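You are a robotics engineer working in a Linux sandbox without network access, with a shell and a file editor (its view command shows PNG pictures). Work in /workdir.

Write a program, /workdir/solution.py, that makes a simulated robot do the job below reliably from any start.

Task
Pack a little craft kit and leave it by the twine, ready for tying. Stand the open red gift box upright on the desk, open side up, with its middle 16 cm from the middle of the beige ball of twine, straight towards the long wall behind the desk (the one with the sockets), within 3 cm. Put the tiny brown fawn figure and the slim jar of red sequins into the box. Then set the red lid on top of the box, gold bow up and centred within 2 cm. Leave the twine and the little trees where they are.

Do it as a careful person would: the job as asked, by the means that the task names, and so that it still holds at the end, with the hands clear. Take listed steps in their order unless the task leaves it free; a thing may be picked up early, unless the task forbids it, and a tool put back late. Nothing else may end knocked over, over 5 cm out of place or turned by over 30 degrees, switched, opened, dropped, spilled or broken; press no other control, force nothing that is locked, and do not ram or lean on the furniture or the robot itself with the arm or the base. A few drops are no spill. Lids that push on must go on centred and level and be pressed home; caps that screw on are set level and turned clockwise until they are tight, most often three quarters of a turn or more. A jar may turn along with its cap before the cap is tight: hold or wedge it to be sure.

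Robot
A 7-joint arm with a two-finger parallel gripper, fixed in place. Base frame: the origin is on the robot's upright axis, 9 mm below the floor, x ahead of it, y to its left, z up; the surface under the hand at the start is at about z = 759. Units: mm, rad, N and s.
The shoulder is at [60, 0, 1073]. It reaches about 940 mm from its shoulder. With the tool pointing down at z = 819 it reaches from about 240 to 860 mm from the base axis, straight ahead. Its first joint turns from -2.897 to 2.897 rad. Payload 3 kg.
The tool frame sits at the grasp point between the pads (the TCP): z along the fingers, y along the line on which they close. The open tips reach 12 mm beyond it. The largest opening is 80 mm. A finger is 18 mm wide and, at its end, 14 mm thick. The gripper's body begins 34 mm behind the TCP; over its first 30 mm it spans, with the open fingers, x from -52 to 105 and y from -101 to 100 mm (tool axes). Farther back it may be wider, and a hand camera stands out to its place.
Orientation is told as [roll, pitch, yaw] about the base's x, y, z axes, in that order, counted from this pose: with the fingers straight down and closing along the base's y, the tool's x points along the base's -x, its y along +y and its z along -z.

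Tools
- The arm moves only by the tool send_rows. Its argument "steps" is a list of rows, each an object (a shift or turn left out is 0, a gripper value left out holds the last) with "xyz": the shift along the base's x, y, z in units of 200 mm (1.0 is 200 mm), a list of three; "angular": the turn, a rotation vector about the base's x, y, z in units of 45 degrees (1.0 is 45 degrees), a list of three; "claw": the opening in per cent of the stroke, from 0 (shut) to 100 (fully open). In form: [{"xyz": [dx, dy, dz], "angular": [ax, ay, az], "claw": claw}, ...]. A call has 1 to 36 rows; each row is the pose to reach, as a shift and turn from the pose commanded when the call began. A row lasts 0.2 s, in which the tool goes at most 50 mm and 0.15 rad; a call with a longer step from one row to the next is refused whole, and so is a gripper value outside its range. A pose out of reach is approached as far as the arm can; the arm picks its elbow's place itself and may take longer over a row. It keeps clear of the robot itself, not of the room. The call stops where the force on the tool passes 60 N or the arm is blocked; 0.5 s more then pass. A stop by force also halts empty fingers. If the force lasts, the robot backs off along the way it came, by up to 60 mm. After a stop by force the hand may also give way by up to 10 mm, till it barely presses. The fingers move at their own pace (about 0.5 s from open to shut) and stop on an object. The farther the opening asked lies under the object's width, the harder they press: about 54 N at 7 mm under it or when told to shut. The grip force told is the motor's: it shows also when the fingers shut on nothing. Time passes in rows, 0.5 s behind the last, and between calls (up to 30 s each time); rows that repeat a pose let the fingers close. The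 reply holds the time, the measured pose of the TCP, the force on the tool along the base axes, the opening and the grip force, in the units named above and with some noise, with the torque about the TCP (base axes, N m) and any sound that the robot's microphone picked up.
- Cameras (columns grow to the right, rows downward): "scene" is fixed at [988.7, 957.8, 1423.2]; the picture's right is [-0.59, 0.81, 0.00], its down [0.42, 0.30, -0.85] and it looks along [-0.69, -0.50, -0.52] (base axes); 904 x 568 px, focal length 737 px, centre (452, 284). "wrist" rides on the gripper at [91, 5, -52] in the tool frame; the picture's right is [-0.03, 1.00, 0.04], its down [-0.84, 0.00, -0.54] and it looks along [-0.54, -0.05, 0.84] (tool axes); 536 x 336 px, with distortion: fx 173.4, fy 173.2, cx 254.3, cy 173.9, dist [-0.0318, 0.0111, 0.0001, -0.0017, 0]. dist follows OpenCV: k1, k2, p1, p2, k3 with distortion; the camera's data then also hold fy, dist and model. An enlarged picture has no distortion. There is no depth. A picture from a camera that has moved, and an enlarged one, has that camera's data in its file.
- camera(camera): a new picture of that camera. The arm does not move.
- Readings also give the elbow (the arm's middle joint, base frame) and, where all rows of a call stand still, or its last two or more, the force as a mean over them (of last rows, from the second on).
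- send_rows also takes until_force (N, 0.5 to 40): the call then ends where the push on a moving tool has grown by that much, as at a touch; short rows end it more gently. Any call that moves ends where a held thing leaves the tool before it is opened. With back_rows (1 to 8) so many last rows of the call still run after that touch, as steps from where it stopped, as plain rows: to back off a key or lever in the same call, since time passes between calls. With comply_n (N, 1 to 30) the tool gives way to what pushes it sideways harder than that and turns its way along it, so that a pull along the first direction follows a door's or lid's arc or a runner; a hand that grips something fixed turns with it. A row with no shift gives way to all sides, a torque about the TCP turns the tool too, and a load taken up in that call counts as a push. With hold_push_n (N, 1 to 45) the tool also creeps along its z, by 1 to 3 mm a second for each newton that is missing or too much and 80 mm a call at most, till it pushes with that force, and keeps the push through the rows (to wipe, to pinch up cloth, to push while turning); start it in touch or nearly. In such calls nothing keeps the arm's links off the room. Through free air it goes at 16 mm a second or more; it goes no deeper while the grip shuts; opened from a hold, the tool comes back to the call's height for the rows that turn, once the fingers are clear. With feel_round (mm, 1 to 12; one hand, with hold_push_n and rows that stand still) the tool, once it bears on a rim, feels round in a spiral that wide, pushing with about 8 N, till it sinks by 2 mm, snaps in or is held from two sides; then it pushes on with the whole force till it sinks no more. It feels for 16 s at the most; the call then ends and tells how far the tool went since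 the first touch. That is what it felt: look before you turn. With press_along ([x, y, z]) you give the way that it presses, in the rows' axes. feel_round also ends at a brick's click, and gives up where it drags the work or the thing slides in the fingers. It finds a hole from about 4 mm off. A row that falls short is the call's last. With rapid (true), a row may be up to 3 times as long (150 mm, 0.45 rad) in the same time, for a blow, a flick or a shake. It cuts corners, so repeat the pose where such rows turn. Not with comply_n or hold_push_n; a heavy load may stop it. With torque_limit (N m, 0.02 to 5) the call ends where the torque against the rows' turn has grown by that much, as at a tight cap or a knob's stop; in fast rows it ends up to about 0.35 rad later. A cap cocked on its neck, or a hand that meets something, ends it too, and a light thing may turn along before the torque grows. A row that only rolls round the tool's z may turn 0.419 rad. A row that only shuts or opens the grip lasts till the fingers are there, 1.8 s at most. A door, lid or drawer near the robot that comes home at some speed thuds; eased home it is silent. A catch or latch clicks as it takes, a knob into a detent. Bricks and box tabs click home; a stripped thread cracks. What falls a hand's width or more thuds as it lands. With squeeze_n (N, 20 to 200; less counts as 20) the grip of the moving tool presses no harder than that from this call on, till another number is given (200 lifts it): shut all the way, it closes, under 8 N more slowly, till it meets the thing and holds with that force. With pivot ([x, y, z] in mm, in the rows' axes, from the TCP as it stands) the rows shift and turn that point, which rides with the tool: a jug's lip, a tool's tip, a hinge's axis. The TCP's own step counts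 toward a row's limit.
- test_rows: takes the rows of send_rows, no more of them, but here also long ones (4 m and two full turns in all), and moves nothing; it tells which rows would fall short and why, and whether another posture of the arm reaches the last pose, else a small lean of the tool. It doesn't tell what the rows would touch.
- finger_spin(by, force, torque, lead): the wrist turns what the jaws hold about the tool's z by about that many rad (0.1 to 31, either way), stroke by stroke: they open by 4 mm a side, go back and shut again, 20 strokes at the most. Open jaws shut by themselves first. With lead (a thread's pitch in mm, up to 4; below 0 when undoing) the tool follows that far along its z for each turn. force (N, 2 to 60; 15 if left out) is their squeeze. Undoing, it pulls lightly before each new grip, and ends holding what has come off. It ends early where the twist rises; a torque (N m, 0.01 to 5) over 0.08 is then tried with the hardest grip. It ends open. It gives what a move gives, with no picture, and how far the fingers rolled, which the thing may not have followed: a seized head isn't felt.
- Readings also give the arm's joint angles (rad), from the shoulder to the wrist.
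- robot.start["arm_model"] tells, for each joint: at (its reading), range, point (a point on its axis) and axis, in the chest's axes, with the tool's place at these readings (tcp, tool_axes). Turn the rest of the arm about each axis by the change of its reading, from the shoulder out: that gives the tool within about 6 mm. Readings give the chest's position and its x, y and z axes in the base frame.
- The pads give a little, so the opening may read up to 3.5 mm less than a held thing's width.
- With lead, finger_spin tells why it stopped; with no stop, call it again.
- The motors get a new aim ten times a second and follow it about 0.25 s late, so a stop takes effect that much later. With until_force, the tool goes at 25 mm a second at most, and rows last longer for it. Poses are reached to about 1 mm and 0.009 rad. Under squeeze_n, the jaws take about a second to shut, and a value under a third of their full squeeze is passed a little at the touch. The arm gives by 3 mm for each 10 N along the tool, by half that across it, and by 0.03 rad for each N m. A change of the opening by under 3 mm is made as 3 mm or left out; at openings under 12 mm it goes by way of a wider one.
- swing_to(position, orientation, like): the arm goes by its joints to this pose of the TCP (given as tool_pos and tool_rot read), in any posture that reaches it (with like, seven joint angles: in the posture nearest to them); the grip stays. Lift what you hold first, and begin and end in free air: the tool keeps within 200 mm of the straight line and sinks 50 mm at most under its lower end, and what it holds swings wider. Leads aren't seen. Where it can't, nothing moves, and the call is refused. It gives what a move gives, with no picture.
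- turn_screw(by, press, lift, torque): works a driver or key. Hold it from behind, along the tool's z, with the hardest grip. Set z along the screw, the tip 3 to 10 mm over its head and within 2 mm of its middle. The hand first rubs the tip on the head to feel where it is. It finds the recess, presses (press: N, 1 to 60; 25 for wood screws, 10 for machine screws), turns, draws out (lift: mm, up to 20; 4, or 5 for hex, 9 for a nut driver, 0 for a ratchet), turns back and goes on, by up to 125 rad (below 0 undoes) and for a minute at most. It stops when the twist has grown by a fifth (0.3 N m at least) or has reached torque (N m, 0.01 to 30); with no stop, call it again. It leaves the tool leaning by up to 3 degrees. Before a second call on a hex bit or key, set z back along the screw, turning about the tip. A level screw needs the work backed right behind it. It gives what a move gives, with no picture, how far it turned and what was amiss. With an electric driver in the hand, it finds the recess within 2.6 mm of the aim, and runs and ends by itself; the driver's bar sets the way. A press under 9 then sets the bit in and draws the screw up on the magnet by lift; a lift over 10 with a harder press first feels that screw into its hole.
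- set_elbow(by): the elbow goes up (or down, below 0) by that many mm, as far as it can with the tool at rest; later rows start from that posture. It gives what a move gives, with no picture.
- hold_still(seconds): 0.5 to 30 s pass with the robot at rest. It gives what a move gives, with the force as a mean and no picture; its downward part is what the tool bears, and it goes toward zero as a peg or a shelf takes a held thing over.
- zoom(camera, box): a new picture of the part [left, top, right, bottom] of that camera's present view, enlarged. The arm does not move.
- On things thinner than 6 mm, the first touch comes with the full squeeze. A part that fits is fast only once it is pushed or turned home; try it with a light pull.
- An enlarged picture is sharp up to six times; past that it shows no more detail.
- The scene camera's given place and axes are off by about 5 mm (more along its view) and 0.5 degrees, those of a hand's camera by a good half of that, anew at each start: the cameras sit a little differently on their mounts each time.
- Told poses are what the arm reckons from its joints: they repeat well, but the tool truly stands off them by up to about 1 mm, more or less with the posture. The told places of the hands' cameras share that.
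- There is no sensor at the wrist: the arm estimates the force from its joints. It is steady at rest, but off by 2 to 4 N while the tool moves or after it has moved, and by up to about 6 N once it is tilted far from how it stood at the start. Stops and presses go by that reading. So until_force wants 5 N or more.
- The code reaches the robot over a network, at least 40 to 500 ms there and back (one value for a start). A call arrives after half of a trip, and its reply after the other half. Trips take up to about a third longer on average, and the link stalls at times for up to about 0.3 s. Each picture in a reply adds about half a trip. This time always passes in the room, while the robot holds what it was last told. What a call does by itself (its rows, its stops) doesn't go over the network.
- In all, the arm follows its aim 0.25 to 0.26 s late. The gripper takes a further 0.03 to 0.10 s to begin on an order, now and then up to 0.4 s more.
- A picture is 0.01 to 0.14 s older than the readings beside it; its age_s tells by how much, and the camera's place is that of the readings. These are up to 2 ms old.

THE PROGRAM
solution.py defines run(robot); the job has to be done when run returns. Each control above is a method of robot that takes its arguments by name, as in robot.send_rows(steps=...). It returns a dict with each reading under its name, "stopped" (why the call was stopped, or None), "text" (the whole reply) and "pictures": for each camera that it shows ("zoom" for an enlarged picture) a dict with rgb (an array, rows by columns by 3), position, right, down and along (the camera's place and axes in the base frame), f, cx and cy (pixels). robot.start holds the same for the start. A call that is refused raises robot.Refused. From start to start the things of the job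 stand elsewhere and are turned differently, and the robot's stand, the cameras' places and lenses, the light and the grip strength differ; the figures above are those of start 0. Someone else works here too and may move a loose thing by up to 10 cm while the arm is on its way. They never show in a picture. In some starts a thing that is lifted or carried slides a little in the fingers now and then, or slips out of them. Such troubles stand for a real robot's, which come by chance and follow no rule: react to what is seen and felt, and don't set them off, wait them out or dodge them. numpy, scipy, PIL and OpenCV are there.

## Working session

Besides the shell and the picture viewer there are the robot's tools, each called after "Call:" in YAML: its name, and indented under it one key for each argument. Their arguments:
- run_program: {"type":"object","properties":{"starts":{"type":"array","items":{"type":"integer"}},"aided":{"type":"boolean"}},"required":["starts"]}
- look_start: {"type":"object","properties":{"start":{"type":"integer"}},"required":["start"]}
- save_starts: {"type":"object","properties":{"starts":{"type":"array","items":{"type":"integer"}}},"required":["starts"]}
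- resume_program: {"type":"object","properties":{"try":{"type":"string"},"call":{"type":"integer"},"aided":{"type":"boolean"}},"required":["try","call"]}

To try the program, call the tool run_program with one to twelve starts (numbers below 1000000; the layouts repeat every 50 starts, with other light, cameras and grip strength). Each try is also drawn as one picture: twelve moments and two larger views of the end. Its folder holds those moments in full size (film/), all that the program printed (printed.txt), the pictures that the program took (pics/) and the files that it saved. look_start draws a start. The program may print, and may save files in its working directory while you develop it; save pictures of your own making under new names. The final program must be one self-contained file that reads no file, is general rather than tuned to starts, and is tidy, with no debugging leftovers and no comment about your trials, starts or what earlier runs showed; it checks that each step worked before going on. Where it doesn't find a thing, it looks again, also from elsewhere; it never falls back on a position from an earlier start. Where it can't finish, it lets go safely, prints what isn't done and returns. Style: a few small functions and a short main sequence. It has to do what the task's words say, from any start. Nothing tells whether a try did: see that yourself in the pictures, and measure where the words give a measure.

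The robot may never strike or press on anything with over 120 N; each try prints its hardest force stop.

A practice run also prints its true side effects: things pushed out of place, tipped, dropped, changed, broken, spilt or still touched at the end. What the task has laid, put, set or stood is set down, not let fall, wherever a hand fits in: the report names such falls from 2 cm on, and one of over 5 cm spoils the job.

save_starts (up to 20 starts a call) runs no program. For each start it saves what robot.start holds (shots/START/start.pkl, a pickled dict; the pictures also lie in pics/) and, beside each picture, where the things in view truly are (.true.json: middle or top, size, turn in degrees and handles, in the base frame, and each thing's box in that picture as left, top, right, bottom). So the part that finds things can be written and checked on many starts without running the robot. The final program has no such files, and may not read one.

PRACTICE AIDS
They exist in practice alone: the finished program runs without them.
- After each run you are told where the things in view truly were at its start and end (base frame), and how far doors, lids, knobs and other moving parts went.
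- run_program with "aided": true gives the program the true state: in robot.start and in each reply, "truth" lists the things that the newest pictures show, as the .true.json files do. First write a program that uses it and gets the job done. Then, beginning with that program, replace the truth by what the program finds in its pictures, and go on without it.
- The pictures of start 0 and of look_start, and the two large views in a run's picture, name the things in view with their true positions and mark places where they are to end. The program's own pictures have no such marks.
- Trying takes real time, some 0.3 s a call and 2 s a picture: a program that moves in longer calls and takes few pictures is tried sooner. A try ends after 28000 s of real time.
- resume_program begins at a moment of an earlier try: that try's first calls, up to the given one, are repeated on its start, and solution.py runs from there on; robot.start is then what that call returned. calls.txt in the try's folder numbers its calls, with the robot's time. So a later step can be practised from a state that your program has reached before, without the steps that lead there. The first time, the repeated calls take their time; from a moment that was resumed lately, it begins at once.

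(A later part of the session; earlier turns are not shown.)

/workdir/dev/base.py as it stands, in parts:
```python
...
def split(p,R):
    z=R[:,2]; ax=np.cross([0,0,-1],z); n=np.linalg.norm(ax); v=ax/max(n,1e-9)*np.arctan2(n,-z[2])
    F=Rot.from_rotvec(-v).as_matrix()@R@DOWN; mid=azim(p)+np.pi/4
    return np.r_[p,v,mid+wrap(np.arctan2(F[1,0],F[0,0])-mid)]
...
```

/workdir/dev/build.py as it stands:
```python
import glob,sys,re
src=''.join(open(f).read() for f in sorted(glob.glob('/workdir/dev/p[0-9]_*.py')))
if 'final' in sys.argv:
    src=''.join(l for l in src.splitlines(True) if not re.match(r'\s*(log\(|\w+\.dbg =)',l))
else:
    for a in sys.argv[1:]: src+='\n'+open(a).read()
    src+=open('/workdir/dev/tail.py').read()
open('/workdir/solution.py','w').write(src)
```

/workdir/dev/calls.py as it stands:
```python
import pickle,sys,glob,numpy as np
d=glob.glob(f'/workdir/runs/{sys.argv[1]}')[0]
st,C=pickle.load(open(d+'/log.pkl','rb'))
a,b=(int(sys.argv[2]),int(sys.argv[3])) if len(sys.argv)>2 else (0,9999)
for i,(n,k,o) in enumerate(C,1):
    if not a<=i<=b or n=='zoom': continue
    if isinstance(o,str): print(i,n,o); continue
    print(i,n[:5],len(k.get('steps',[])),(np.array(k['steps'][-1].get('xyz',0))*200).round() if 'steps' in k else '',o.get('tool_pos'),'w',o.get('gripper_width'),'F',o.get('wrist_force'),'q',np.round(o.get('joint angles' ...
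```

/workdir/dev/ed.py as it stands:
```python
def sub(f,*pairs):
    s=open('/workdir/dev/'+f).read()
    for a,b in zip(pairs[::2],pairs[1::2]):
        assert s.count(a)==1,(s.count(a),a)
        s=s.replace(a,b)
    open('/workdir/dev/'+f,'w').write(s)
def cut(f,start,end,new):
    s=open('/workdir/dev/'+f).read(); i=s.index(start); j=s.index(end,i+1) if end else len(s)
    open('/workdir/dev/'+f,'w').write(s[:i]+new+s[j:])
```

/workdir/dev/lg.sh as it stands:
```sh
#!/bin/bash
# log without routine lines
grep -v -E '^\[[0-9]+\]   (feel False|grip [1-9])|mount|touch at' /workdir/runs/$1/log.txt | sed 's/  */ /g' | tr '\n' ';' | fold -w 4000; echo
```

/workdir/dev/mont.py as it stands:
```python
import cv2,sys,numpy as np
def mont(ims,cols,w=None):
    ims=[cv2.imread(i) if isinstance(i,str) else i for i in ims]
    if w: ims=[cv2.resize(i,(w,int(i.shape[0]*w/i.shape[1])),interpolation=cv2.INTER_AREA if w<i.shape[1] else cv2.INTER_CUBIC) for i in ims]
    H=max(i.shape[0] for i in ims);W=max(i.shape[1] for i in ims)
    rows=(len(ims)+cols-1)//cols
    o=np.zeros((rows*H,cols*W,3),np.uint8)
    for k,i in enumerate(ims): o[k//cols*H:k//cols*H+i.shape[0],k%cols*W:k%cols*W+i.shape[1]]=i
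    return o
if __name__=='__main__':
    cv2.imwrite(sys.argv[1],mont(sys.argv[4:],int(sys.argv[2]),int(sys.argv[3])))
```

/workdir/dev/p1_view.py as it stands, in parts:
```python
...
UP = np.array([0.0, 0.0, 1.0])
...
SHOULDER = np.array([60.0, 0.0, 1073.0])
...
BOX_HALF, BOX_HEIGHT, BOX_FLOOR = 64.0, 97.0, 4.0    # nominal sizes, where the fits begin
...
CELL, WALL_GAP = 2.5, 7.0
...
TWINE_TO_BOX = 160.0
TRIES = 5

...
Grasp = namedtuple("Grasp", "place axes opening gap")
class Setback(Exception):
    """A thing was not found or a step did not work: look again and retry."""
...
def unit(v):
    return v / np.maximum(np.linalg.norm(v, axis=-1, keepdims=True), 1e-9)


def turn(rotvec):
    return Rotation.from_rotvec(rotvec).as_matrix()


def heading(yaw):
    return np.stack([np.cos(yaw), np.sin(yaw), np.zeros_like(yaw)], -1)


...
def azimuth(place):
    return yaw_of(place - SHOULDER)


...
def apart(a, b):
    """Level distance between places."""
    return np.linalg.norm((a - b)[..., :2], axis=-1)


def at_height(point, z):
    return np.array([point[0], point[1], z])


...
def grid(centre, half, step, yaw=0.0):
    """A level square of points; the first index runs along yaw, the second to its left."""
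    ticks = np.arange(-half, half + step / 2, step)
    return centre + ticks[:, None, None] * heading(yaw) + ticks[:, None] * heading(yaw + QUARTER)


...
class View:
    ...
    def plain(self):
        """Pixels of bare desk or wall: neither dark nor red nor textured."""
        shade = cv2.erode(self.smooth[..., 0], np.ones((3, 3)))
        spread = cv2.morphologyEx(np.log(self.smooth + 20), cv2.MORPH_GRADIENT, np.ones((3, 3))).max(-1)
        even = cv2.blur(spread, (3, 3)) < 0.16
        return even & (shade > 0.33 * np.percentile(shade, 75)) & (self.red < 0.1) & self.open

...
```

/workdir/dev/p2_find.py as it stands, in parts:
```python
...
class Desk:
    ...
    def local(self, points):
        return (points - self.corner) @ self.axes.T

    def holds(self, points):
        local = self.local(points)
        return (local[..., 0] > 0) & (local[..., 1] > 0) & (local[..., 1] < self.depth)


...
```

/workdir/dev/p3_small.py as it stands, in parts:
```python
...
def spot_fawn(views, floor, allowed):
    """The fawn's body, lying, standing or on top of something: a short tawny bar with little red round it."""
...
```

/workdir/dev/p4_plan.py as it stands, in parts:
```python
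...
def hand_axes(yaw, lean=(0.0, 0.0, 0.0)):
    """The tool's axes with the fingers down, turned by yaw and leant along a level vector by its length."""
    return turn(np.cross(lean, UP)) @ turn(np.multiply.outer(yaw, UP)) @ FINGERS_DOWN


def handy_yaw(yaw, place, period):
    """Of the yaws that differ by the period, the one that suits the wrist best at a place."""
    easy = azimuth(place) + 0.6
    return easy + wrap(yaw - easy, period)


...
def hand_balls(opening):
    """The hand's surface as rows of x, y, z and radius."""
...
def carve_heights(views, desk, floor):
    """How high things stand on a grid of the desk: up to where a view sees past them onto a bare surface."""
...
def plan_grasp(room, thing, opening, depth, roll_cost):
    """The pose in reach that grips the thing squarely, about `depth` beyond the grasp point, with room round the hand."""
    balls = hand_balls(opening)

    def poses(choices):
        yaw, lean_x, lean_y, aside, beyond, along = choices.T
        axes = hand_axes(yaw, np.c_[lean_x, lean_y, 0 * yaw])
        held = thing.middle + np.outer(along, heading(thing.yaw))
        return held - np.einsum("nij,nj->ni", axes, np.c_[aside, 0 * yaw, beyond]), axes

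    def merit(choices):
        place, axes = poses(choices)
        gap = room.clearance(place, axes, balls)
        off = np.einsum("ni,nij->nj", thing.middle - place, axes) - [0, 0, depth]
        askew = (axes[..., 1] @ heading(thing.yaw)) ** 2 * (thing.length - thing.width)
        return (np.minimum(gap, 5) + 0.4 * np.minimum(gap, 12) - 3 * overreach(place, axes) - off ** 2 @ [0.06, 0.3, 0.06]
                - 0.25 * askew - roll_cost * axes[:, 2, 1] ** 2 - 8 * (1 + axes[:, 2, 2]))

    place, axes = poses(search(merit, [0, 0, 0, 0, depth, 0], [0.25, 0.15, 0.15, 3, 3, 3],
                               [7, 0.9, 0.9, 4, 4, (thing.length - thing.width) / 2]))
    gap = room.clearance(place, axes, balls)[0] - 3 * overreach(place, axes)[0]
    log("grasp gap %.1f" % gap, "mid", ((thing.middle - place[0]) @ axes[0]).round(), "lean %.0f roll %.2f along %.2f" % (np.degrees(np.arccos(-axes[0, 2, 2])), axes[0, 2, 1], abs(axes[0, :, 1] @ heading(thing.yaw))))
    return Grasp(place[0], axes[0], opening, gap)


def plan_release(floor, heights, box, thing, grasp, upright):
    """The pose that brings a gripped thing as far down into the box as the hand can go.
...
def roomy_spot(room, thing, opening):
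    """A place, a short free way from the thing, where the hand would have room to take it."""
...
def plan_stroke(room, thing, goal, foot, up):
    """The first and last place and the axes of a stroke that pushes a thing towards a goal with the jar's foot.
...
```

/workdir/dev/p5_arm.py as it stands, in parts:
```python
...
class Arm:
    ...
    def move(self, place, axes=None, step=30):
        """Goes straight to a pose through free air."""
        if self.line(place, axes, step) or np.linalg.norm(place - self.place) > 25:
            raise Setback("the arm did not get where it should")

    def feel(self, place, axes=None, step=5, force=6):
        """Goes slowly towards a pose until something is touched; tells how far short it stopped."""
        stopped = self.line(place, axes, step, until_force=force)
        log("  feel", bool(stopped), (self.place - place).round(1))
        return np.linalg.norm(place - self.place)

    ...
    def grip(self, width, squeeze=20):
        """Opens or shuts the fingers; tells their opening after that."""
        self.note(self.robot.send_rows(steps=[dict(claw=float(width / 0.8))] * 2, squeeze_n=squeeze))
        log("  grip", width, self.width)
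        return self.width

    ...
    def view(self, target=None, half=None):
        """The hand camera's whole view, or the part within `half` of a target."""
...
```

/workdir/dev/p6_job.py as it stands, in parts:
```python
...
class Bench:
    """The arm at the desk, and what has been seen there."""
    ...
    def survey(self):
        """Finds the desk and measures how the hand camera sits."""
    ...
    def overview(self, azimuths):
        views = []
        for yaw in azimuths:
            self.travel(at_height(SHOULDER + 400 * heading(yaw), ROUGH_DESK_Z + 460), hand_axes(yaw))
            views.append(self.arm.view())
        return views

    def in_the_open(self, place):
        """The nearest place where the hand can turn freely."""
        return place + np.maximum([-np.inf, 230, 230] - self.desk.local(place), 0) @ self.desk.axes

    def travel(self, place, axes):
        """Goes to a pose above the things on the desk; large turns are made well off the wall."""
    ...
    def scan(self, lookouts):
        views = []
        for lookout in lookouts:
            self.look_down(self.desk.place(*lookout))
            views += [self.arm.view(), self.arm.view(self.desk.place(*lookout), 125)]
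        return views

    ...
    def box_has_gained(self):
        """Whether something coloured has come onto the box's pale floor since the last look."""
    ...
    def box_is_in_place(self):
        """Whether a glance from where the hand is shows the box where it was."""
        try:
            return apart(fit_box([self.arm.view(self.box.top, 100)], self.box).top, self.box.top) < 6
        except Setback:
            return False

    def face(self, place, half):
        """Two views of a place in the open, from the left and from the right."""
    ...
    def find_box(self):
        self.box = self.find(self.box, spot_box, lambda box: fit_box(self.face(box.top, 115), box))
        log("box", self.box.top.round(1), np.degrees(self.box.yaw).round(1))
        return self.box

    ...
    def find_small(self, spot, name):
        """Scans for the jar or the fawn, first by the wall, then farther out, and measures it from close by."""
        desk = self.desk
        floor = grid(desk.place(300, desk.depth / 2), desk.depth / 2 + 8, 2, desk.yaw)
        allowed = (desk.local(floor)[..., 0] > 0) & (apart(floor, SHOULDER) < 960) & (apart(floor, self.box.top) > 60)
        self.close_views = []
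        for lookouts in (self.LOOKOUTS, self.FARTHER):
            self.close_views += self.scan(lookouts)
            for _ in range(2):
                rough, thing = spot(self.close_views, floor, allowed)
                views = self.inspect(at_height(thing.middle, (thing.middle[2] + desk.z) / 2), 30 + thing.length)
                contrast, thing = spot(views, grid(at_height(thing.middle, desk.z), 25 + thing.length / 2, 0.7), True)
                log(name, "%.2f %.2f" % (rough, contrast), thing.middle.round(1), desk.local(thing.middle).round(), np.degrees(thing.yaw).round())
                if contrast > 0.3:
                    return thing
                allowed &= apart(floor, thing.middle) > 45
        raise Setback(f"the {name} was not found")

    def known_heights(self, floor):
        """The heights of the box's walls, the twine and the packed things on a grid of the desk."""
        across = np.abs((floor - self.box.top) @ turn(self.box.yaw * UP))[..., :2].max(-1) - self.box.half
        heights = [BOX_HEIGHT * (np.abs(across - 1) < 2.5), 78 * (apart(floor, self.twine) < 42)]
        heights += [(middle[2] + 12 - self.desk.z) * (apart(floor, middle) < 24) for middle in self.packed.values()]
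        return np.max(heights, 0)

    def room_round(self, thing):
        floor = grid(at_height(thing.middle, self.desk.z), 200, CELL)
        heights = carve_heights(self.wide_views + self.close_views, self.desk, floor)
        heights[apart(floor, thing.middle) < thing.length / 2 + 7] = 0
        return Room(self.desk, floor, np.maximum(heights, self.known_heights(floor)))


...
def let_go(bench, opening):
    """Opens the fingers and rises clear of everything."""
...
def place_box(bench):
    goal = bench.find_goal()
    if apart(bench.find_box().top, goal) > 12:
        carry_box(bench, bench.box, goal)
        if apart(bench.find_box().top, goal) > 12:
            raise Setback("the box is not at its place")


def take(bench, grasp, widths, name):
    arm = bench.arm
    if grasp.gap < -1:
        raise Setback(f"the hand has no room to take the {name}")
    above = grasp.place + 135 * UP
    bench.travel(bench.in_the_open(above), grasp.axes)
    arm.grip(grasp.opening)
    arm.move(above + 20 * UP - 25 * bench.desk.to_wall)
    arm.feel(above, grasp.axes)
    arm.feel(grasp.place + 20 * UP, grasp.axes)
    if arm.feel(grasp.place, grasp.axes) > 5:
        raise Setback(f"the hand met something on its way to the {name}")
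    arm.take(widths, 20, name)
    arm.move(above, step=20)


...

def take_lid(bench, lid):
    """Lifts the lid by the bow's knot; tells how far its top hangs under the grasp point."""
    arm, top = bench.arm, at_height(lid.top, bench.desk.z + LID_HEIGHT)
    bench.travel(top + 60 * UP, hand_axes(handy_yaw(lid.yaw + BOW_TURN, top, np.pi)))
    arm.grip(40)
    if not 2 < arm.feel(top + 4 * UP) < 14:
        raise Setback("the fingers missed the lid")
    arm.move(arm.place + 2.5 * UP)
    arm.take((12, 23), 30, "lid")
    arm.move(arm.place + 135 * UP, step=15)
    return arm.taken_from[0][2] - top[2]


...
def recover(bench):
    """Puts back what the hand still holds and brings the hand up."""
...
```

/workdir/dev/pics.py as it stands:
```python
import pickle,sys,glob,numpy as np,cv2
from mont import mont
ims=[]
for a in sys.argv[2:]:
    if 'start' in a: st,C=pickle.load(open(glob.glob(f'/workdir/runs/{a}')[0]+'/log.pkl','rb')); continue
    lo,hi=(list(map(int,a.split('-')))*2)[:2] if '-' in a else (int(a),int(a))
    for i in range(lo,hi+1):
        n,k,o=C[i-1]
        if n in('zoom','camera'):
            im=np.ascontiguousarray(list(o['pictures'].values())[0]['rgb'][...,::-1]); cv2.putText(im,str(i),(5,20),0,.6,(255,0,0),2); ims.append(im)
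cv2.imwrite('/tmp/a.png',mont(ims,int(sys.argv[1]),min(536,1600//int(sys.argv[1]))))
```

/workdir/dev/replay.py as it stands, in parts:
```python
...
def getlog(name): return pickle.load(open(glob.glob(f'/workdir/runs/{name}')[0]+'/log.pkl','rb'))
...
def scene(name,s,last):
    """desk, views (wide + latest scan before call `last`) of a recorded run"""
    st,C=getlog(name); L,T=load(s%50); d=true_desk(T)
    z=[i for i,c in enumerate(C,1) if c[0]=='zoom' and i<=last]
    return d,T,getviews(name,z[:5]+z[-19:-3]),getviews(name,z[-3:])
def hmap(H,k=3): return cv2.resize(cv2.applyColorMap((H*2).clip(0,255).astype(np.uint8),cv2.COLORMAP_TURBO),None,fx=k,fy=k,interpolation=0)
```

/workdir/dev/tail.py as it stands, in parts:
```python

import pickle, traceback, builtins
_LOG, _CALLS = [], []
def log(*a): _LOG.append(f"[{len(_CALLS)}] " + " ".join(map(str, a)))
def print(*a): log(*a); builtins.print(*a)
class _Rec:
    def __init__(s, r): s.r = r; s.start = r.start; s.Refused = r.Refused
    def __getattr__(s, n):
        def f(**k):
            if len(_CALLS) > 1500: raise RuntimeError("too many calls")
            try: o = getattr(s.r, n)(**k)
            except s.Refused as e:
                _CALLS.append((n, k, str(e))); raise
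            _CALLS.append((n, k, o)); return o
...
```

```bash
cd /workdir/dev; cat > /tmp/e.py <<'E'
from ed import *
sub('p4_plan.py','[7, 0.9, 0.9, 4, 4, (thing','[7, 0.9, 0.9, 6.5, 4.5, (thing')
cut('p6_job.py','def take(bench','def take_lid','''def lower_hand(bench, place, axes, opening=None):
    """Comes in from the open and feels straight down to a pose among the things; tells how far short it stopped."""
    arm, above = bench.arm, place + 135 * UP
    bench.travel(bench.in_the_open(above), axes)
    if opening:
        arm.grip(opening)
    arm.move(above + 20 * UP - 25 * bench.desk.to_wall)
    arm.feel(above, axes)
    arm.feel(place + 20 * UP, axes)
    return arm.feel(place, axes)


def take(bench, grasp, widths, name):
    """Takes a thing and lifts it; for one that lies flat, the finger tips go right down to the desk."""
    arm = bench.arm
    if grasp.gap < -4:
        raise Setback(f"the hand has no room to take the {name}")
    if lower_hand(bench, *grasp[:3]) > 5:
        raise Setback(f"the hand met something on its way to the {name}")
    if np.min(grasp.place[2] + hand_balls(grasp.opening)[:, :3] @ grasp.axes[2]) < bench.desk.z + 2.5:
        arm.feel(grasp.place - 4 * UP, grasp.axes, 1)
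    arm.take(widths, 20, name)
    arm.move(grasp.place + 135 * UP, step=20)


def pack(bench, name, thing, grasp, widths):
    arm = bench.arm
    take(bench, grasp, widths, name)
    for moved in (False, True):
        box = bench.find_box() if moved else bench.box
        floor = grid(at_height(box.top, bench.desk.z), 200, CELL)
        place, axes = plan_release(floor, bench.known_heights(floor), box, thing, grasp, thing.length == thing.width)
        bench.travel(place + 125 * UP, axes)
        if moved or bench.box_is_in_place():
            break
    if arm.feel(place, axes) > 25:
        raise Setback(f"the {name} did not go into the box")
    release = grasp._replace(place=arm.place, axes=arm.axes)
    let_go(bench, grasp.opening)
    if not bench.box_has_gained():
        raise Setback(f"the {name} is not to be seen in the box")
    bench.packed[name] = release


def pack_jar(bench):
    jar = bench.find_small(spot_jar, "jar")
    jar = jar._replace(middle=jar.middle - 3 * UP)
    pack(bench, "jar", jar, plan_grasp(bench.room_round(jar), jar, 46, 3, 150), (22, 34))


def rake(bench, room, fawn):
    """Borrows the jar from the box to push the fawn a little way towards where the hand can take it."""
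    arm, grasp = bench.arm, bench.packed["jar"]
    foot = (at_height(grasp.place, bench.desk.z + BOX_FLOOR) - grasp.place) @ grasp.axes
    first, last, axes = plan_stroke(room, fawn, roomy_spot(room, fawn, 34), foot, UP @ grasp.axes)
    take(bench, grasp, (22, 34), "jar")
    if lower_hand(bench, first - 5 * UP, axes) < 12:
        arm.move(arm.place + 1.5 * UP)
        arm.feel(at_height(last, arm.place[2]), axes, 3)
        arm.move(arm.place + 5 * unit(first - last) + 5 * UP)
    recover(bench)


def pack_fawn(bench):
    for strokes_left in range(STROKES, -1, -1):
        fawn = bench.find_small(spot_fawn, "fawn")
        room = bench.room_round(fawn)
        grasp = plan_grasp(room, fawn, 34, 6, 12)
        if grasp.gap > 1 or not strokes_left:
            return pack(bench, "fawn", fawn, grasp, (1.5, 29))
        rake(bench, room, fawn)


''')
sub('p6_job.py','''(middle[2] + 12 - self.desk.z) * (apart(floor, middle) < 24) for middle in self.packed.values()]''','''(place[2] + 9 - self.desk.z) * (apart(floor, place) < 24) for place, *_ in self.packed.values()]''')
sub('p1_view.py','TRIES = 5','TRIES, STROKES = 5, 5')
E
PYTHONPATH=$PYTHONPATH:. python3 /tmp/e.py; cat > x2.py <<'E'
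def run(robot):
    b=Bench(robot); b.survey(); place_box(b); arm=b.arm; d=b.desk
    f=b.find_small(spot_fawn,'fawn'); g=plan_grasp(b.room_round(f),f,34,6,12); take(b,g,(1.5,29),'fawn')
    home=d.place(130,620); p=at_height(home,g.place[2]); b.travel(p+130*UP,g.axes); arm.move(p+10*UP); arm.feel(p); let_go(b,34)
    for lean,psi in [(0,90),(25,75),(25,55),(0,0),(0,0),(0,90),(0,45),(25,0),(25,90),(25,30),(25,60),(25,-30),(25,-60),(35,0),(35,90),(0,-45)]:
        try:
            V=b.face(home,70); q,f=spot_fawn(V,grid(home,70,0.7),True); home=at_height(f.middle,d.z)
            h=f.middle[2]-d.z; yaw=handy_yaw(f.yaw+np.radians(psi),home,np.pi); ax=hand_axes(yaw,-np.radians(lean)*heading(yaw))
            off=np.array([0,0,6.]) if h>10 else np.array([0,0,9.]) if lean==0 else np.array([-5.5,0,10.])
            g=Grasp(f.middle-ax@off,ax,34,5)
            b.travel(g.place+100*UP,ax); arm.grip(34); arm.move(g.place+25*UP); arm.feel(g.place,ax)
            if h<10: arm.feel(g.place-4*UP,ax,1)
            z=arm.place[2]-g.place[2]
            W=[]; arm.take((1.5,30),20,'fawn'); p=arm.place; W=[arm.width]
            for k in range(7):
                arm.move(p+40*UP+(k%2)*np.array([0,90,0]),step=20); W.append(arm.width)
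            arm.view(arm.place,40)
            if h>10 and lean+psi: arm.move(p+5*UP); arm.feel(p)
            else: arm.move(p+12*UP,turn(0.4*heading(yaw))@ax) if h>10 else arm.move(p+8*UP)
            print(f'h{h:.0f} q{q:.2f}',lean,psi,f'z{z:.1f}',W[0],W[1],W[-1])
        except Setback as x: print(f'h{h:.0f} q{q:.2f}',lean,psi,W,str(x)[-20:])
        let_go(b,34)
E
python3 build.py x2.py
```

```text
(no output)
```

Call:
run_program:
  starts: [5]
  aided: true

```text
start 5: the program ran to its end; ended at 595 s after 382 calls; force stops 4, the hardest at 73 N; side effects: none; picture: runs/023_start5/film.png
truly, at the start (base frame, mm): gift box middle [540.0, 162.0, 795.0], turned -92.0 degrees; craft desk top [1202.0, 389.0, 747.0], turned 3.0 degrees; fawn figurine middle [369.0, 502.0, 761.0], turned 58.0 degrees; sequin jar middle [634.0, 617.0, 785.0], turned -14.0 degrees; box lid middle [562.0, -13.0, 773.0], turned 17.0 degrees; dark green pom-pom middle [436.0, 347.0, 752.0], turned 3.0 degrees; white pom-pom middle [430.0, 316.0, 752.0], turned 3.0 degrees; light green pom-pom middle [436.0, 334.0, 752.0], turned 3.0 degrees; wired craft berry middle [421.0, 415.0, 752.0], turned 82.0 degrees; white pom-pom middle [442.0, 310.0, 752.0], turned 3.0 degrees; wired craft berry middle [418.0, 442.0, 752.0], turned 52.0 degrees; white pom-pom middle [435.0, 291.0, 752.0], turned 3.0 degrees; wired craft berry middle [430.0, 432.0, 752.0], turned 77.0 degrees; neon yellow pom-pom middle [454.0, 333.0, 752.0], turned 3.0 degrees; white pom-pom middle [454.0, 323.0, 752.0], turned 3.0 degrees; pom-pom zip bag middle [459.0, 349.0, 751.0]
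truly, at the end (base frame, mm): gift box middle [788.0, 254.0, 795.0], turned -87.0 degrees; craft desk top [1202.0, 389.0, 747.0], turned 3.0 degrees; fawn figurine middle [694.0, 74.0, 750.0], turned 164.0 degrees; sequin jar middle [634.0, 617.0, 785.0], turned -14.0 degrees; box lid middle [568.0, 23.0, 773.0], turned 22.0 degrees; ball of twine middle [797.0, 96.0, 783.0], turned 3.0 degrees; white pom-pom middle [493.0, 306.0, 752.0], turned 3.0 degrees; white pom-pom middle [484.0, 304.0, 752.0], turned 3.0 degrees; white pom-pom middle [475.0, 301.0, 752.0], turned 3.0 degrees; white pom-pom middle [503.0, 310.0, 752.0], turned 3.0 degrees; white pom-pom middle [466.0, 299.0, 752.0], turned 3.0 degrees; white pom-pom middle [456.0, 297.0, 752.0], turned 1.0 degrees; white pom-pom middle [446.0, 294.0, 752.0], turned 3.0 degrees; white pom-pom middle [435.0, 291.0, 752.0], turned 3.0 degrees; white pom-pom middle [478.0, 311.0, 752.0], turned 3.0 degrees; white pom-pom middle [468.0, 309.0, 752.0], turned 3.0 degrees
h4 q0.49 0 90 [16.1, 15.8, 15.8, 15.8, 15.8, 15.8, 15.8] d out of the fingers
h25 q0.20 25 75 [] gers missed the fawn
h25 q0.05 25 55 [] gers missed the fawn
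h25 q0.05 0 0 [] gers missed the fawn
h25 q0.05 0 0 [] gers missed the fawn
h25 q0.05 0 90 [] gers missed the fawn
h25 q0.05 0 45 [] gers missed the fawn
h25 q0.04 25 0 [] gers missed the fawn
h25 q0.04 25 90 [] gers missed the fawn
h25 q0.04 25 30 [] gers missed the fawn
h25 q0.04 25 60 z12.9 4.0 4.0 4.0
h15 q0.05 25 -30 [] gers missed the fawn
h4 q0.03 25 -60 [] gers missed the fawn
h15 q0.04 35 0 z38.0 20.7 20.7 20.7
h4 q0.05 35 90 [20.7, 20.7, 20.7, 20.7, 20.7, 20.7, 20.7, 20.7]  get where it should
h15 q0.04 0 -45 z19.8 17.7 17.7 17.7
```

```bash
cd /workdir/dev; ./lg.sh 023_start5 | cut -c1-900; python3 calls.py 023_start5 110 146 | cut -c1-100 | sed 's/q .*//' ; python3 pics.py 4 023_start5 104-108 122-128 143-150
```

```text
[49] feel True [-0.1 0.2 15.8];[56] twine [797.1 94.1 825.7];[60] box [540. 161.7 845.2] 88.1;[65] grip 0 3.0;[69] feel True [1.2 0.4 4.9];[77] box [788. 254.2 845. ] 93.0;[115] fawn 0.49 0.69 [369.1 502.9 762.7] [ 24. 199. 15.] 63.0;[115] grasp gap 12.7 mid [0. 0. 6.] lean 0 roll 0.01 along 0.14;[123] grip 0 5.8;[140] feel True [0.2 0.1 2.9];[141] grip 0 16.1;[148] h4 q0.49 0 90 [16.1, 15.8, 15.8, 15.8, 15.8, 15.8, 15.8] d out of the fingers;[160] feel True [ 0.1 0.2 13.2];[161] grip 0 0.0;[161] h25 q0.20 25 75 [] gers missed the fawn;[174] feel True [ 0.4 0.1 13.6];[175] grip 0 0.0;[175] h25 q0.05 25 55 [] gers missed the fawn;[188] feel True [-0.3 -0.2 10.2];[189] grip 0 0.0;[189] h25 q0.05 0 0 [] gers missed the fawn;[202] feel True [-0. -0.2 10.5];[203] grip 0 0.0;[203] h25 q0.05 0 0 [] gers missed the fawn;[216] feel True [ 0.3 -0.8 10.3];[217] grip 0 0.0;[217] h25 q0.05 0 90 [] ge
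110 send_ 4 [-116.  -14.   -1.] [323.3, 598.6, 918.0] w 80.0 F [1.4, 0.2, -1.2] 
112 send_ 5 [   7. -129.   60.] [330.0, 470.7, 978.1] w 80.0 F [-0.1, 0.5, -0.4] 
113 swing 0  [405.5, 474.0, 977.8] w 80.0 F [-0.6, 1.3, -0.4] 
114 send_ 1 [ -0.  15. -21.] [405.2, 489.0, 957.6] w 80.0 F [-0.1, 0.7, 0.7] 
116 send_ 1 [  1. -15.  20.] [406.1, 473.4, 976.5] w 80.0 F [1.0, -0.5, 0.4] 
117 swing 0  [370.3, 471.9, 977.4] w 80.0 F [0.8, 0.5, -1.1] 
118 send_ 2 0 [370.4, 471.9, 977.4] w 32.9 F [0.9, 0.5, -1.0] 
119 send_ 2 [ -0.   6. -54.] [369.6, 478.1, 924.0] w 32.9 F [-0.1, 1.3, -0.6] 
120 send_ 7 [ -1.  25. -20.] [369.6, 502.1, 903.9] w 32.9 F [0.7, -0.8, -0.5] 
121 send_ 24 [  -1.    1. -115.] [369.0, 503.3, 789.1] w 32.9 F [0.6, -0.2, 0.4] 
122 send_ 5 [ -0.  -1. -20.] [368.2, 501.7, 768.7] w 32.9 F [0.0, 1.7, 0.7] 
123 send_ 2 0 [368.3, 501.8, 768.6] w 5.8 F [-0.9, 0.5, 0.8] 
124 send_ 7 [  1.   1. 135.] [368.7, 502.7, 903.9] w 5.8 F [-0.7, 1.0, -0.5] 
125 send_ 15 [ 128. -415.   -5.] [496.5, 88.0, 898.7] w 5.7 F [-0.8, 0.9, 1.2] 
126 send_ 4 [  -0.   -0. -120.] [496.2, 87.7, 778.0] w 5.7 F [-0.7, 0.1, 1.2] 
127 send_ 2 [ 0.  0. -9.] [496.1, 87.4, 769.6] w 5.7 F [0.0, 0.5, -0.4] 
128 send_ 2 0 [496.0, 87.4, 769.7] w 33.8 F [-0.1, 0.6, -0.3] 
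129 send_ 8 [  0.   0. 158.] [496.4, 87.9, 927.4] w 33.8 F [-1.0, 1.2, -0.6] 
130 send_ 2 0 [496.5, 87.9, 927.2] w 79.8 F [-1.1, 0.9, -0.6] 
131 send_ 2 [ 0.  0. 51.] [496.0, 87.3, 978.0] w 79.8 F [1.3, 0.3, 0.5] 
132 swing 0  [484.5, 147.1, 997.3] w 79.8 F [-0.5, -0.1, -0.2] 
134 send_ 5 [  24. -118.    0.] [508.0, 28.1, 998.1] w 79.8 F [0.2, 0.8, 1.2] 
136 send_ 6 [ -16.   65. -137.] [491.3, 94.0, 860.6] w 79.8 F [0.6, -0.2, -0.1] 
137 send_ 2 0 [491.8, 94.0, 860.6] w 32.9 F [0.0, 0.7, -0.2] 
138 send_ 3 [ -0.  -1. -75.] [491.6, 93.2, 786.1] w 32.9 F [-0.1, 1.0, 0.9] 
139 send_ 6 [ -0.   0. -25.] [491.6, 93.3, 760.8] w 32.9 F [-0.7, -0.5, -0.5] 
140 send_ 5 [-0.  0. -4.] [491.7, 93.5, 759.6] w 32.9 F [-0.1, -0.1, -0.8] 
141 send_ 2 0 [491.7, 93.6, 759.6] w 16.1 F [-0.2, 0.0, -1.0] 
142 send_ 3 [ 0.  0. 40.] [491.2, 93.2, 798.8] w 15.8 F [-0.1, 0.2, 0.1] 
143 send_ 5 [ 0. 90.  1.] [492.1, 184.1, 799.9] w 15.8 F [0.3, 0.9, -0.8] 
144 send_ 5 [ -0. -90.  -0.] [491.7, 93.6, 800.1] w 15.8 F [-0.4, 1.3, 0.0] 
145 send_ 5 [ 0. 90. -0.] [491.2, 183.4, 799.4] w 15.8 F [-0.3, 0.5, -0.8] 
146 send_ 5 [  0. -90.   0.] [491.9, 93.9, 799.4] w 15.8 F [0.7, -0.1, -0.3] 
```

View /tmp/a.png

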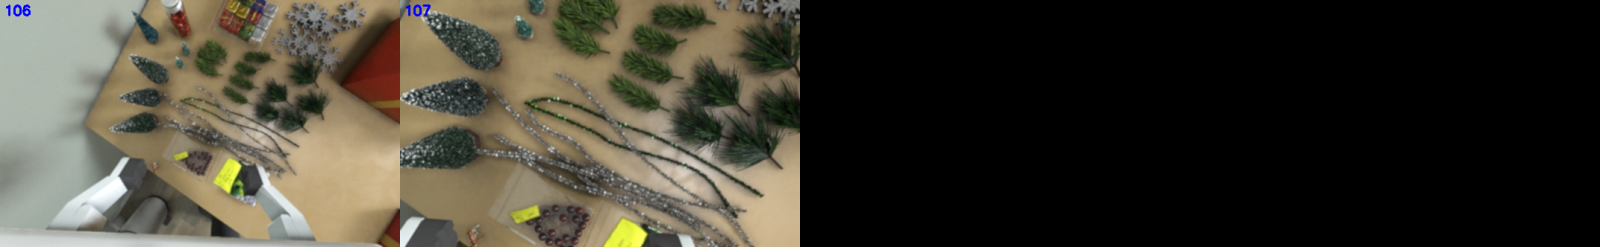

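```bash
cd /workdir/dev; python3 calls.py 023_start5 | grep -E 'passed|left the' | sed 's/q .*\] //' | cut -c1-150; python3 - <<'E'
from replay import *
st,C=getlog('023_start5')
for i in (133,135):
    o=C[i-1][2]; print(C[i-1][0],[t for t in o.get('truth',[]) if 'fawn' in str(t)] if not isinstance(o.get('truth'),dict) else o['truth'].keys())
E
python3 pics.py 4 023_start5 133 135; ls ../runs | tail -3
```

```text
148 send_ 5 [  0. -90.   0.] [491.6, 129.5, 800.6] w 0.0 F [1.5, 0.1, -0.2] stopped in row 4: the held thing left the tool; th
230 send_ 2 0 [553.3, 66.6, 789.3] w 0.0 F [-1.5, 0.4, 0.0] stopped in row 2: the held thing left the tool; th
282 send_ 2 0 [560.3, 87.6, 791.5] w 4.0 F [0.0, -0.3, 1.4] stopped in row 1: the force on the tool passed its
318 send_ 9 [ -2.   0. -45.] [552.6, 4.8, 807.2] w 33.1 F [0.0, 1.3, 6.3] stopped in row 2: the force on the tool passed its
334 send_ 2 0 [552.9, 27.5, 806.0] w 20.7 F [0.3, 0.7, 2.8] stopped in row 1: the force on the tool passed its
356 send_ 3 [ -0.  -0. -74.] [561.5, 22.7, 794.6] w 36.1 F [-1.8, 0.1, -1.0] stopped in row 3: the force on the tool passed its
zoom [{'name': 'fawn figurine', 'centre': [495.0, 92.0, 751.0], 'size': [22.0, 9.0, 27.0], 'yaw': 80.0, 'tilt': 92, 'foot_top_z': [746.0, 756.0]}]
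zoom [{'name': 'fawn figurine', 'centre': [495.0, 92.0, 751.0], 'size': [22.0, 9.0, 27.0], 'yaw': 80.0, 'tilt': 92, 'foot_top_z': [746.0, 756.0]}]
022_start15
022_start8
023_start5
```

View /tmp/a.png

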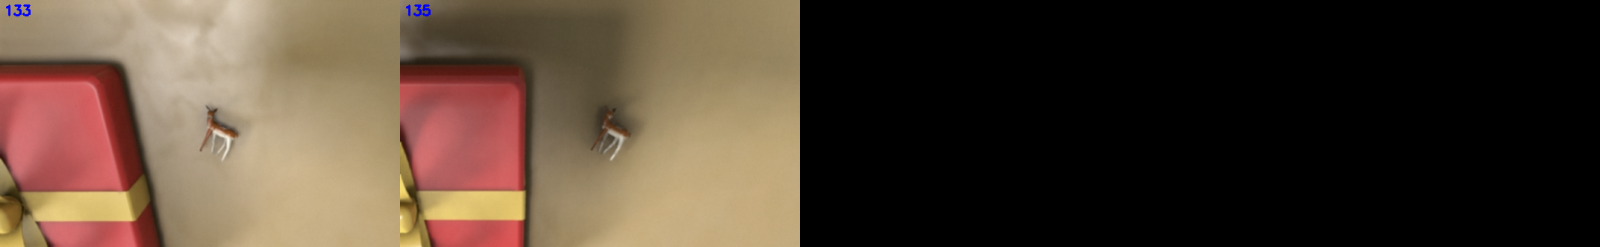

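```bash
cd /workdir/dev; cat > x2.py <<'E'
def tf():
    for n,k,o in _CALLS[::-1][:7]:
        for t in (o.get('truth') or []) if n=='zoom' else []:
            if 'fawn' in t['name']: return t
def run(robot):
    b=Bench(robot); b.survey(); base=at_height(b.find_box().top,b.desk.z)+[60,0,0]; place_box(b); arm=b.arm; d=b.desk
    f=b.find_small(spot_fawn,'fawn'); g=plan_grasp(b.room_round(f),f,34,6,12); take(b,g,(1.5,29),'fawn')
    home=base; p=at_height(home,g.place[2]); b.travel(p+130*UP,g.axes); arm.move(p+10*UP); arm.feel(p-2*UP); let_go(b,34)
    for lean,psi in [(0,0),(0,0),(25,0),(25,30),(25,-30),(0,45),(0,-45),(35,0),(25,60),(25,-60),(0,90),(25,90),(0,90),(35,90)]:
        W=[]
        try:
            V=b.face(home,70); t=tf()
            if t is None: b.overview(azimuth(home)+np.array([-.5,0,.5])); t=tf()
            if t is None: print('lost'); return
            home=at_height(t['centre'],d.z)
            if d.local(home)[1]<420: print('clutter'); return
            V=b.face(home,50); q,f=spot_fawn(V,grid(home,25,0.7),True)
            h=f.middle[2]-d.z; yaw=handy_yaw(f.yaw+np.radians(psi),home,np.pi); ax=hand_axes(yaw,-np.radians(lean)*heading(yaw))
            off=np.array([0,0,6.]) if h>10 else np.array([0,0,9.]) if lean==0 else np.array([-5.5,0,10.])
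            g=Grasp(f.middle-ax@off,ax,34,5)
            b.travel(g.place+140*UP,ax); arm.grip(34); arm.feel(g.place+20*UP,ax); arm.feel(g.place,ax)
            if h<10: arm.feel(g.place-4*UP,ax,1)
            arm.take((1.5,30),20,'fawn'); p=arm.place; W=[arm.width]
            arm.move(p+20*UP); arm.view(arm.place+8*ax[:,2],25); log('pic')
            p=at_height(base,p[2])
            for k in range(10):
                arm.move(p+(20+100*(k<1 and apart(home,base)>80))*UP+(k%2)*np.array([0,60,0]),step=20); W.append(arm.width)
            arm.move(p+8*UP); x='ok'
        except Setback as e: x=str(e)[-12:]
        print(f'h{h:.0f} q{q:.2f}',lean,psi,W[:2],W[-1:],len(W),x)
        let_go(b,34)
E
python3 build.py x2.py
```

```text
(no output)
```

Call:
run_program:
  starts: [2]
  aided: true

```text
start 2: the program ran to its end; ended at 150 s after 113 calls; force stops 0; side effects: none; picture: runs/024_start2/film.png
truly, at the start (base frame, mm): gift box middle [397.0, 136.0, 790.0], turned -90.0 degrees; craft desk top [1131.0, 435.0, 742.0], turned 6.0 degrees; fawn figurine middle [389.0, 643.0, 756.0], turned 75.0 degrees; sequin jar middle [555.0, 646.0, 780.0], turned -10.0 degrees; box lid middle [646.0, -99.0, 768.0], turned -68.0 degrees; pom-pom zip bag middle [392.0, 349.0, 746.0]; berry zip bag middle [360.0, 456.0, 746.0]; dark green pom-pom middle [423.0, 366.0, 747.0], turned 6.0 degrees; light green pom-pom middle [426.0, 356.0, 747.0], turned 6.0 degrees; white pom-pom middle [430.0, 340.0, 747.0], turned 6.0 degrees; tinsel pipe cleaner middle [423.0, 415.0, 746.0]; tall green bottle-brush tree middle [360.0, 570.0, 794.0], turned 6.0 degrees; tinsel pipe cleaner middle [424.0, 420.0, 744.0]; tinsel pipe cleaner middle [422.0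, 445.0, 748.0]; white pom-pom middle [438.0, 313.0, 747.0], turned 6.0 degrees; tinsel pipe cleaner middle [441.0, 435.0, 745.0]
truly, at the end (base frame, mm): gift box middle [741.0, 241.0, 790.0], turned -83.0 degrees; craft desk top [1131.0, 435.0, 742.0], turned 6.0 degrees; fawn figurine middle [389.0, 643.0, 756.0], turned 75.0 degrees; sequin jar middle [555.0, 646.0, 780.0], turned -10.0 degrees; box lid middle [646.0, -99.0, 768.0], turned -68.0 degrees; ball of twine middle [759.0, 83.0, 774.0], turned 6.0 degrees; white glue pot middle [896.0, 207.0, 765.0], turned 6.0 degrees; small wood slice middle [1083.0, -29.0, 747.0], turned 6.0 degrees
    raise Setback(f"the hand has no room to take the {name}")
<run_path>.Setback: the hand has no room to take the fawn
```

```bash
cd /workdir/dev; tail -n +1 ../runs/024_start2/log.txt | grep -E 'fawn 0|gap'; grep -E 'fawn 0|gap' ../runs/021_start2/log.txt; cat > t6.py <<'E'
from replay import *
ims=[]
for a in sys.argv[1:]:
    name,last=a.split(':'); d,T,W,I=scene(name,int(name.split('start')[1]),int(last))
    F=grid(d.place(190,170),200,CELL,d.yaw); H=carve_heights(W,d,F)
    ims.append(np.ascontiguousarray(np.rot90(hmap(H))))
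ims+=[np.where(v.plain()[...,None],v.rgb[...,::-1],v.rgb[...,::-1]//2+np.uint8([100,0,0])) for v in (W[5+9],W[5+11])]
cv2.imwrite('/tmp/a.png',mont(ims,4,400))
E
python3 t6.py 024_start2:113
```

```text
[113] fawn 0.57 0.43 [1.0278e+03 2.0000e-01 7.6720e+02] [699. 776.  25.] 34.0
[113] grasp gap -178.1 mid [ 5. -3. 15.] lean 50 roll 0.12 along 0.46
[85] grasp gap 12.2 mid [-0.  0.  3.] lean 17 roll 0.00 along 0.99
[144] fawn 0.47 0.73 [388.6 645.2 757. ] [137.  63.  15.] 80.0
[144] grasp gap 10.2 mid [ 0. -0.  8.] lean 17 roll -0.26 along 0.36
```

View /tmp/a.png

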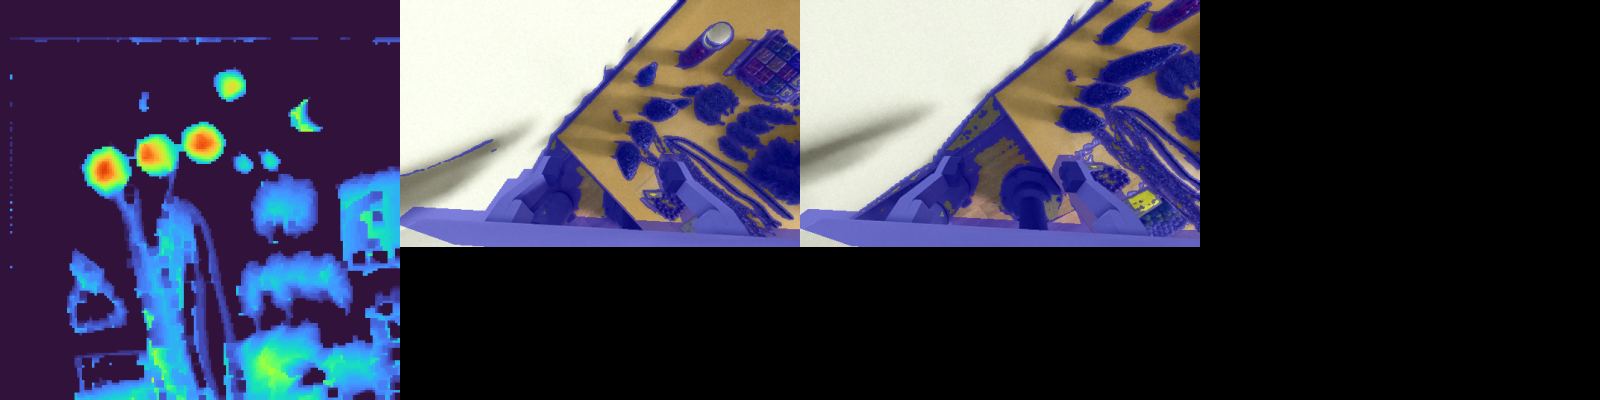

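```bash
cd /workdir/dev; cat > /tmp/e.py <<'E'
from ed import *
sub('p6_job.py','''        allowed = (desk.local(floor)[..., 0] > 0) & (apart(floor, SHOULDER) < 960) & (apart(floor, self.box.top) > 60)
''','','''            self.close_views += self.scan(lookouts)
''','''            self.close_views += self.scan(lookouts)
            allowed = np.any([apart(floor, desk.place(*lookout)) < 165 for lookout in lookouts], 0)
            allowed &= desk.holds(floor - 5 * desk.to_wall) & (apart(floor, self.box.top) > 60)
''')
E
PYTHONPATH=$PYTHONPATH:. python3 /tmp/e.py; python3 build.py x2.py
```

```text
(no output)
```

Call:
run_program:
  starts: [2]
  aided: true

```text
start 2: the program ran to its end; ended at 811 s after 550 calls; force stops 0; side effects: none; picture: runs/025_start2/film.png
truly, at the start (base frame, mm): gift box middle [397.0, 136.0, 790.0], turned -90.0 degrees; craft desk top [1131.0, 435.0, 742.0], turned 6.0 degrees; fawn figurine middle [389.0, 643.0, 756.0], turned 75.0 degrees; sequin jar middle [555.0, 646.0, 780.0], turned -10.0 degrees; box lid middle [646.0, -99.0, 768.0], turned -68.0 degrees; pom-pom zip bag middle [392.0, 349.0, 746.0]; berry zip bag middle [360.0, 456.0, 746.0]; dark green pom-pom middle [423.0, 366.0, 747.0], turned 6.0 degrees; light green pom-pom middle [426.0, 356.0, 747.0], turned 6.0 degrees; white pom-pom middle [430.0, 340.0, 747.0], turned 6.0 degrees; tinsel pipe cleaner middle [423.0, 415.0, 746.0]; tall green bottle-brush tree middle [360.0, 570.0, 794.0], turned 6.0 degrees; tinsel pipe cleaner middle [424.0, 420.0, 744.0]; tinsel pipe cleaner middle [422.0, 445.0, 748.0]; white pom-pom middle [438.0, 313.0, 747.0], turned 6.0 degrees; tinsel pipe cleaner middle [441.0, 435.0, 745.0]
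truly, at the end (base frame, mm): gift box middle [739.0, 241.0, 790.0], turned -83.0 degrees; fawn figurine middle [467.0, 135.0, 746.0], turned 11.0 degrees; sequin jar middle [555.0, 646.0, 780.0], turned -10.0 degrees; box lid middle [646.0, -99.0, 768.0], turned -68.0 degrees; white pom-pom middle [420.0, 306.0, 747.0], turned 7.0 degrees; white pom-pom middle [429.0, 309.0, 747.0], turned 6.0 degrees; white pom-pom middle [438.0, 313.0, 747.0], turned 6.0 degrees; white pom-pom middle [413.0, 312.0, 747.0], turned 7.0 degrees; white pom-pom middle [424.0, 317.0, 747.0], turned 6.0 degrees; white pom-pom middle [433.0, 321.0, 746.0], turned 6.0 degrees; white pom-pom middle [416.0, 321.0, 747.0], turned 6.0 degrees; white pom-pom middle [406.0, 320.0, 747.0], turned 6.0 degrees; white pom-pom middle [424.0, 327.0, 747.0], turned 6.0 degrees; neon yellow pom-pom middle [433.0, 331.0, 747.0], turned 6.0 degrees; neon yellow pom-pom middle [414.0, 331.0, 747.0], turned 6.0 degrees; neon yellow pom-pom middle [405.0, 331.0, 747.0], turned 7.0 degrees
h4 q0.56 0 0 [] [] 0 sed the fawn
h4 q0.60 0 0 [15.4, 11.5] [11.5] 11 ok
h4 q0.59 25 0 [5.5, 5.5] [5.5] 11 ok
h4 q0.58 25 30 [20.2, 20.2] [20.2] 11 ok
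h4 q0.59 25 -30 [2.9, 2.9] [2.9] 11 ok
h4 q0.57 0 45 [11.5, 6.0] [6.0] 11 ok
h4 q0.59 0 -45 [16.8, 16.8] [16.8] 11 ok
h4 q0.00 35 0 [] [] 0 sed the fawn
h4 q0.58 25 60 [24.5, 24.5] [24.5] 11 ok
h4 q0.54 25 -60 [2.9, 2.9] [2.9] 11 ok
h4 q0.55 0 90 [21.8, 21.8] [21.8] 11 ok
h4 q0.55 25 90 [19.2, 19.2] [19.2] 11 ok
h4 q0.54 0 90 [21.4, 21.4] [21.4] 11 ok
h4 q0.53 35 90 [15.6, 15.4] [15.4] 11 ok
```

```bash
cd /workdir/dev; P=$(grep ' pic' ../runs/025_start2/log.txt | sed 's/\[\([0-9]*\)\].*/\1/' | tr '\n' ' '); grep -n 'q0.00' ../runs/025_start2/log.txt; N=$(grep 'q0.00' ../runs/025_start2/log.txt | sed 's/\[\([0-9]*\)\].*/\1/'); python3 pics.py 6 025_start2 $P $((N-16))-$N; python3 - <<E
from replay import *
st,C=getlog('025_start2')
for i in range($N-18,$N+12):
    if C[i][0]=='zoom': print(i+1,[t['centre'] for t in C[i][2].get('truth',[]) if 'fawn' in t['name']],end=' ')
E
```

```text
97:[355] h4 q0.00 35 0 [] [] 0 sed the fawn
342 [[462.0, 150.0, 982.0]] 344 [[498.0, 35.0, 983.0]] 346 [[500.0, 62.0, 983.0]] 348 [[510.0, -59.0, 982.0]] 361 [[450.0, -27.0, 746.0]] 363 [[450.0, -27.0, 746.0]] 365 [[450.0, -27.0, 746.0]] 367 [[450.0, -27.0, 746.0]] 
```

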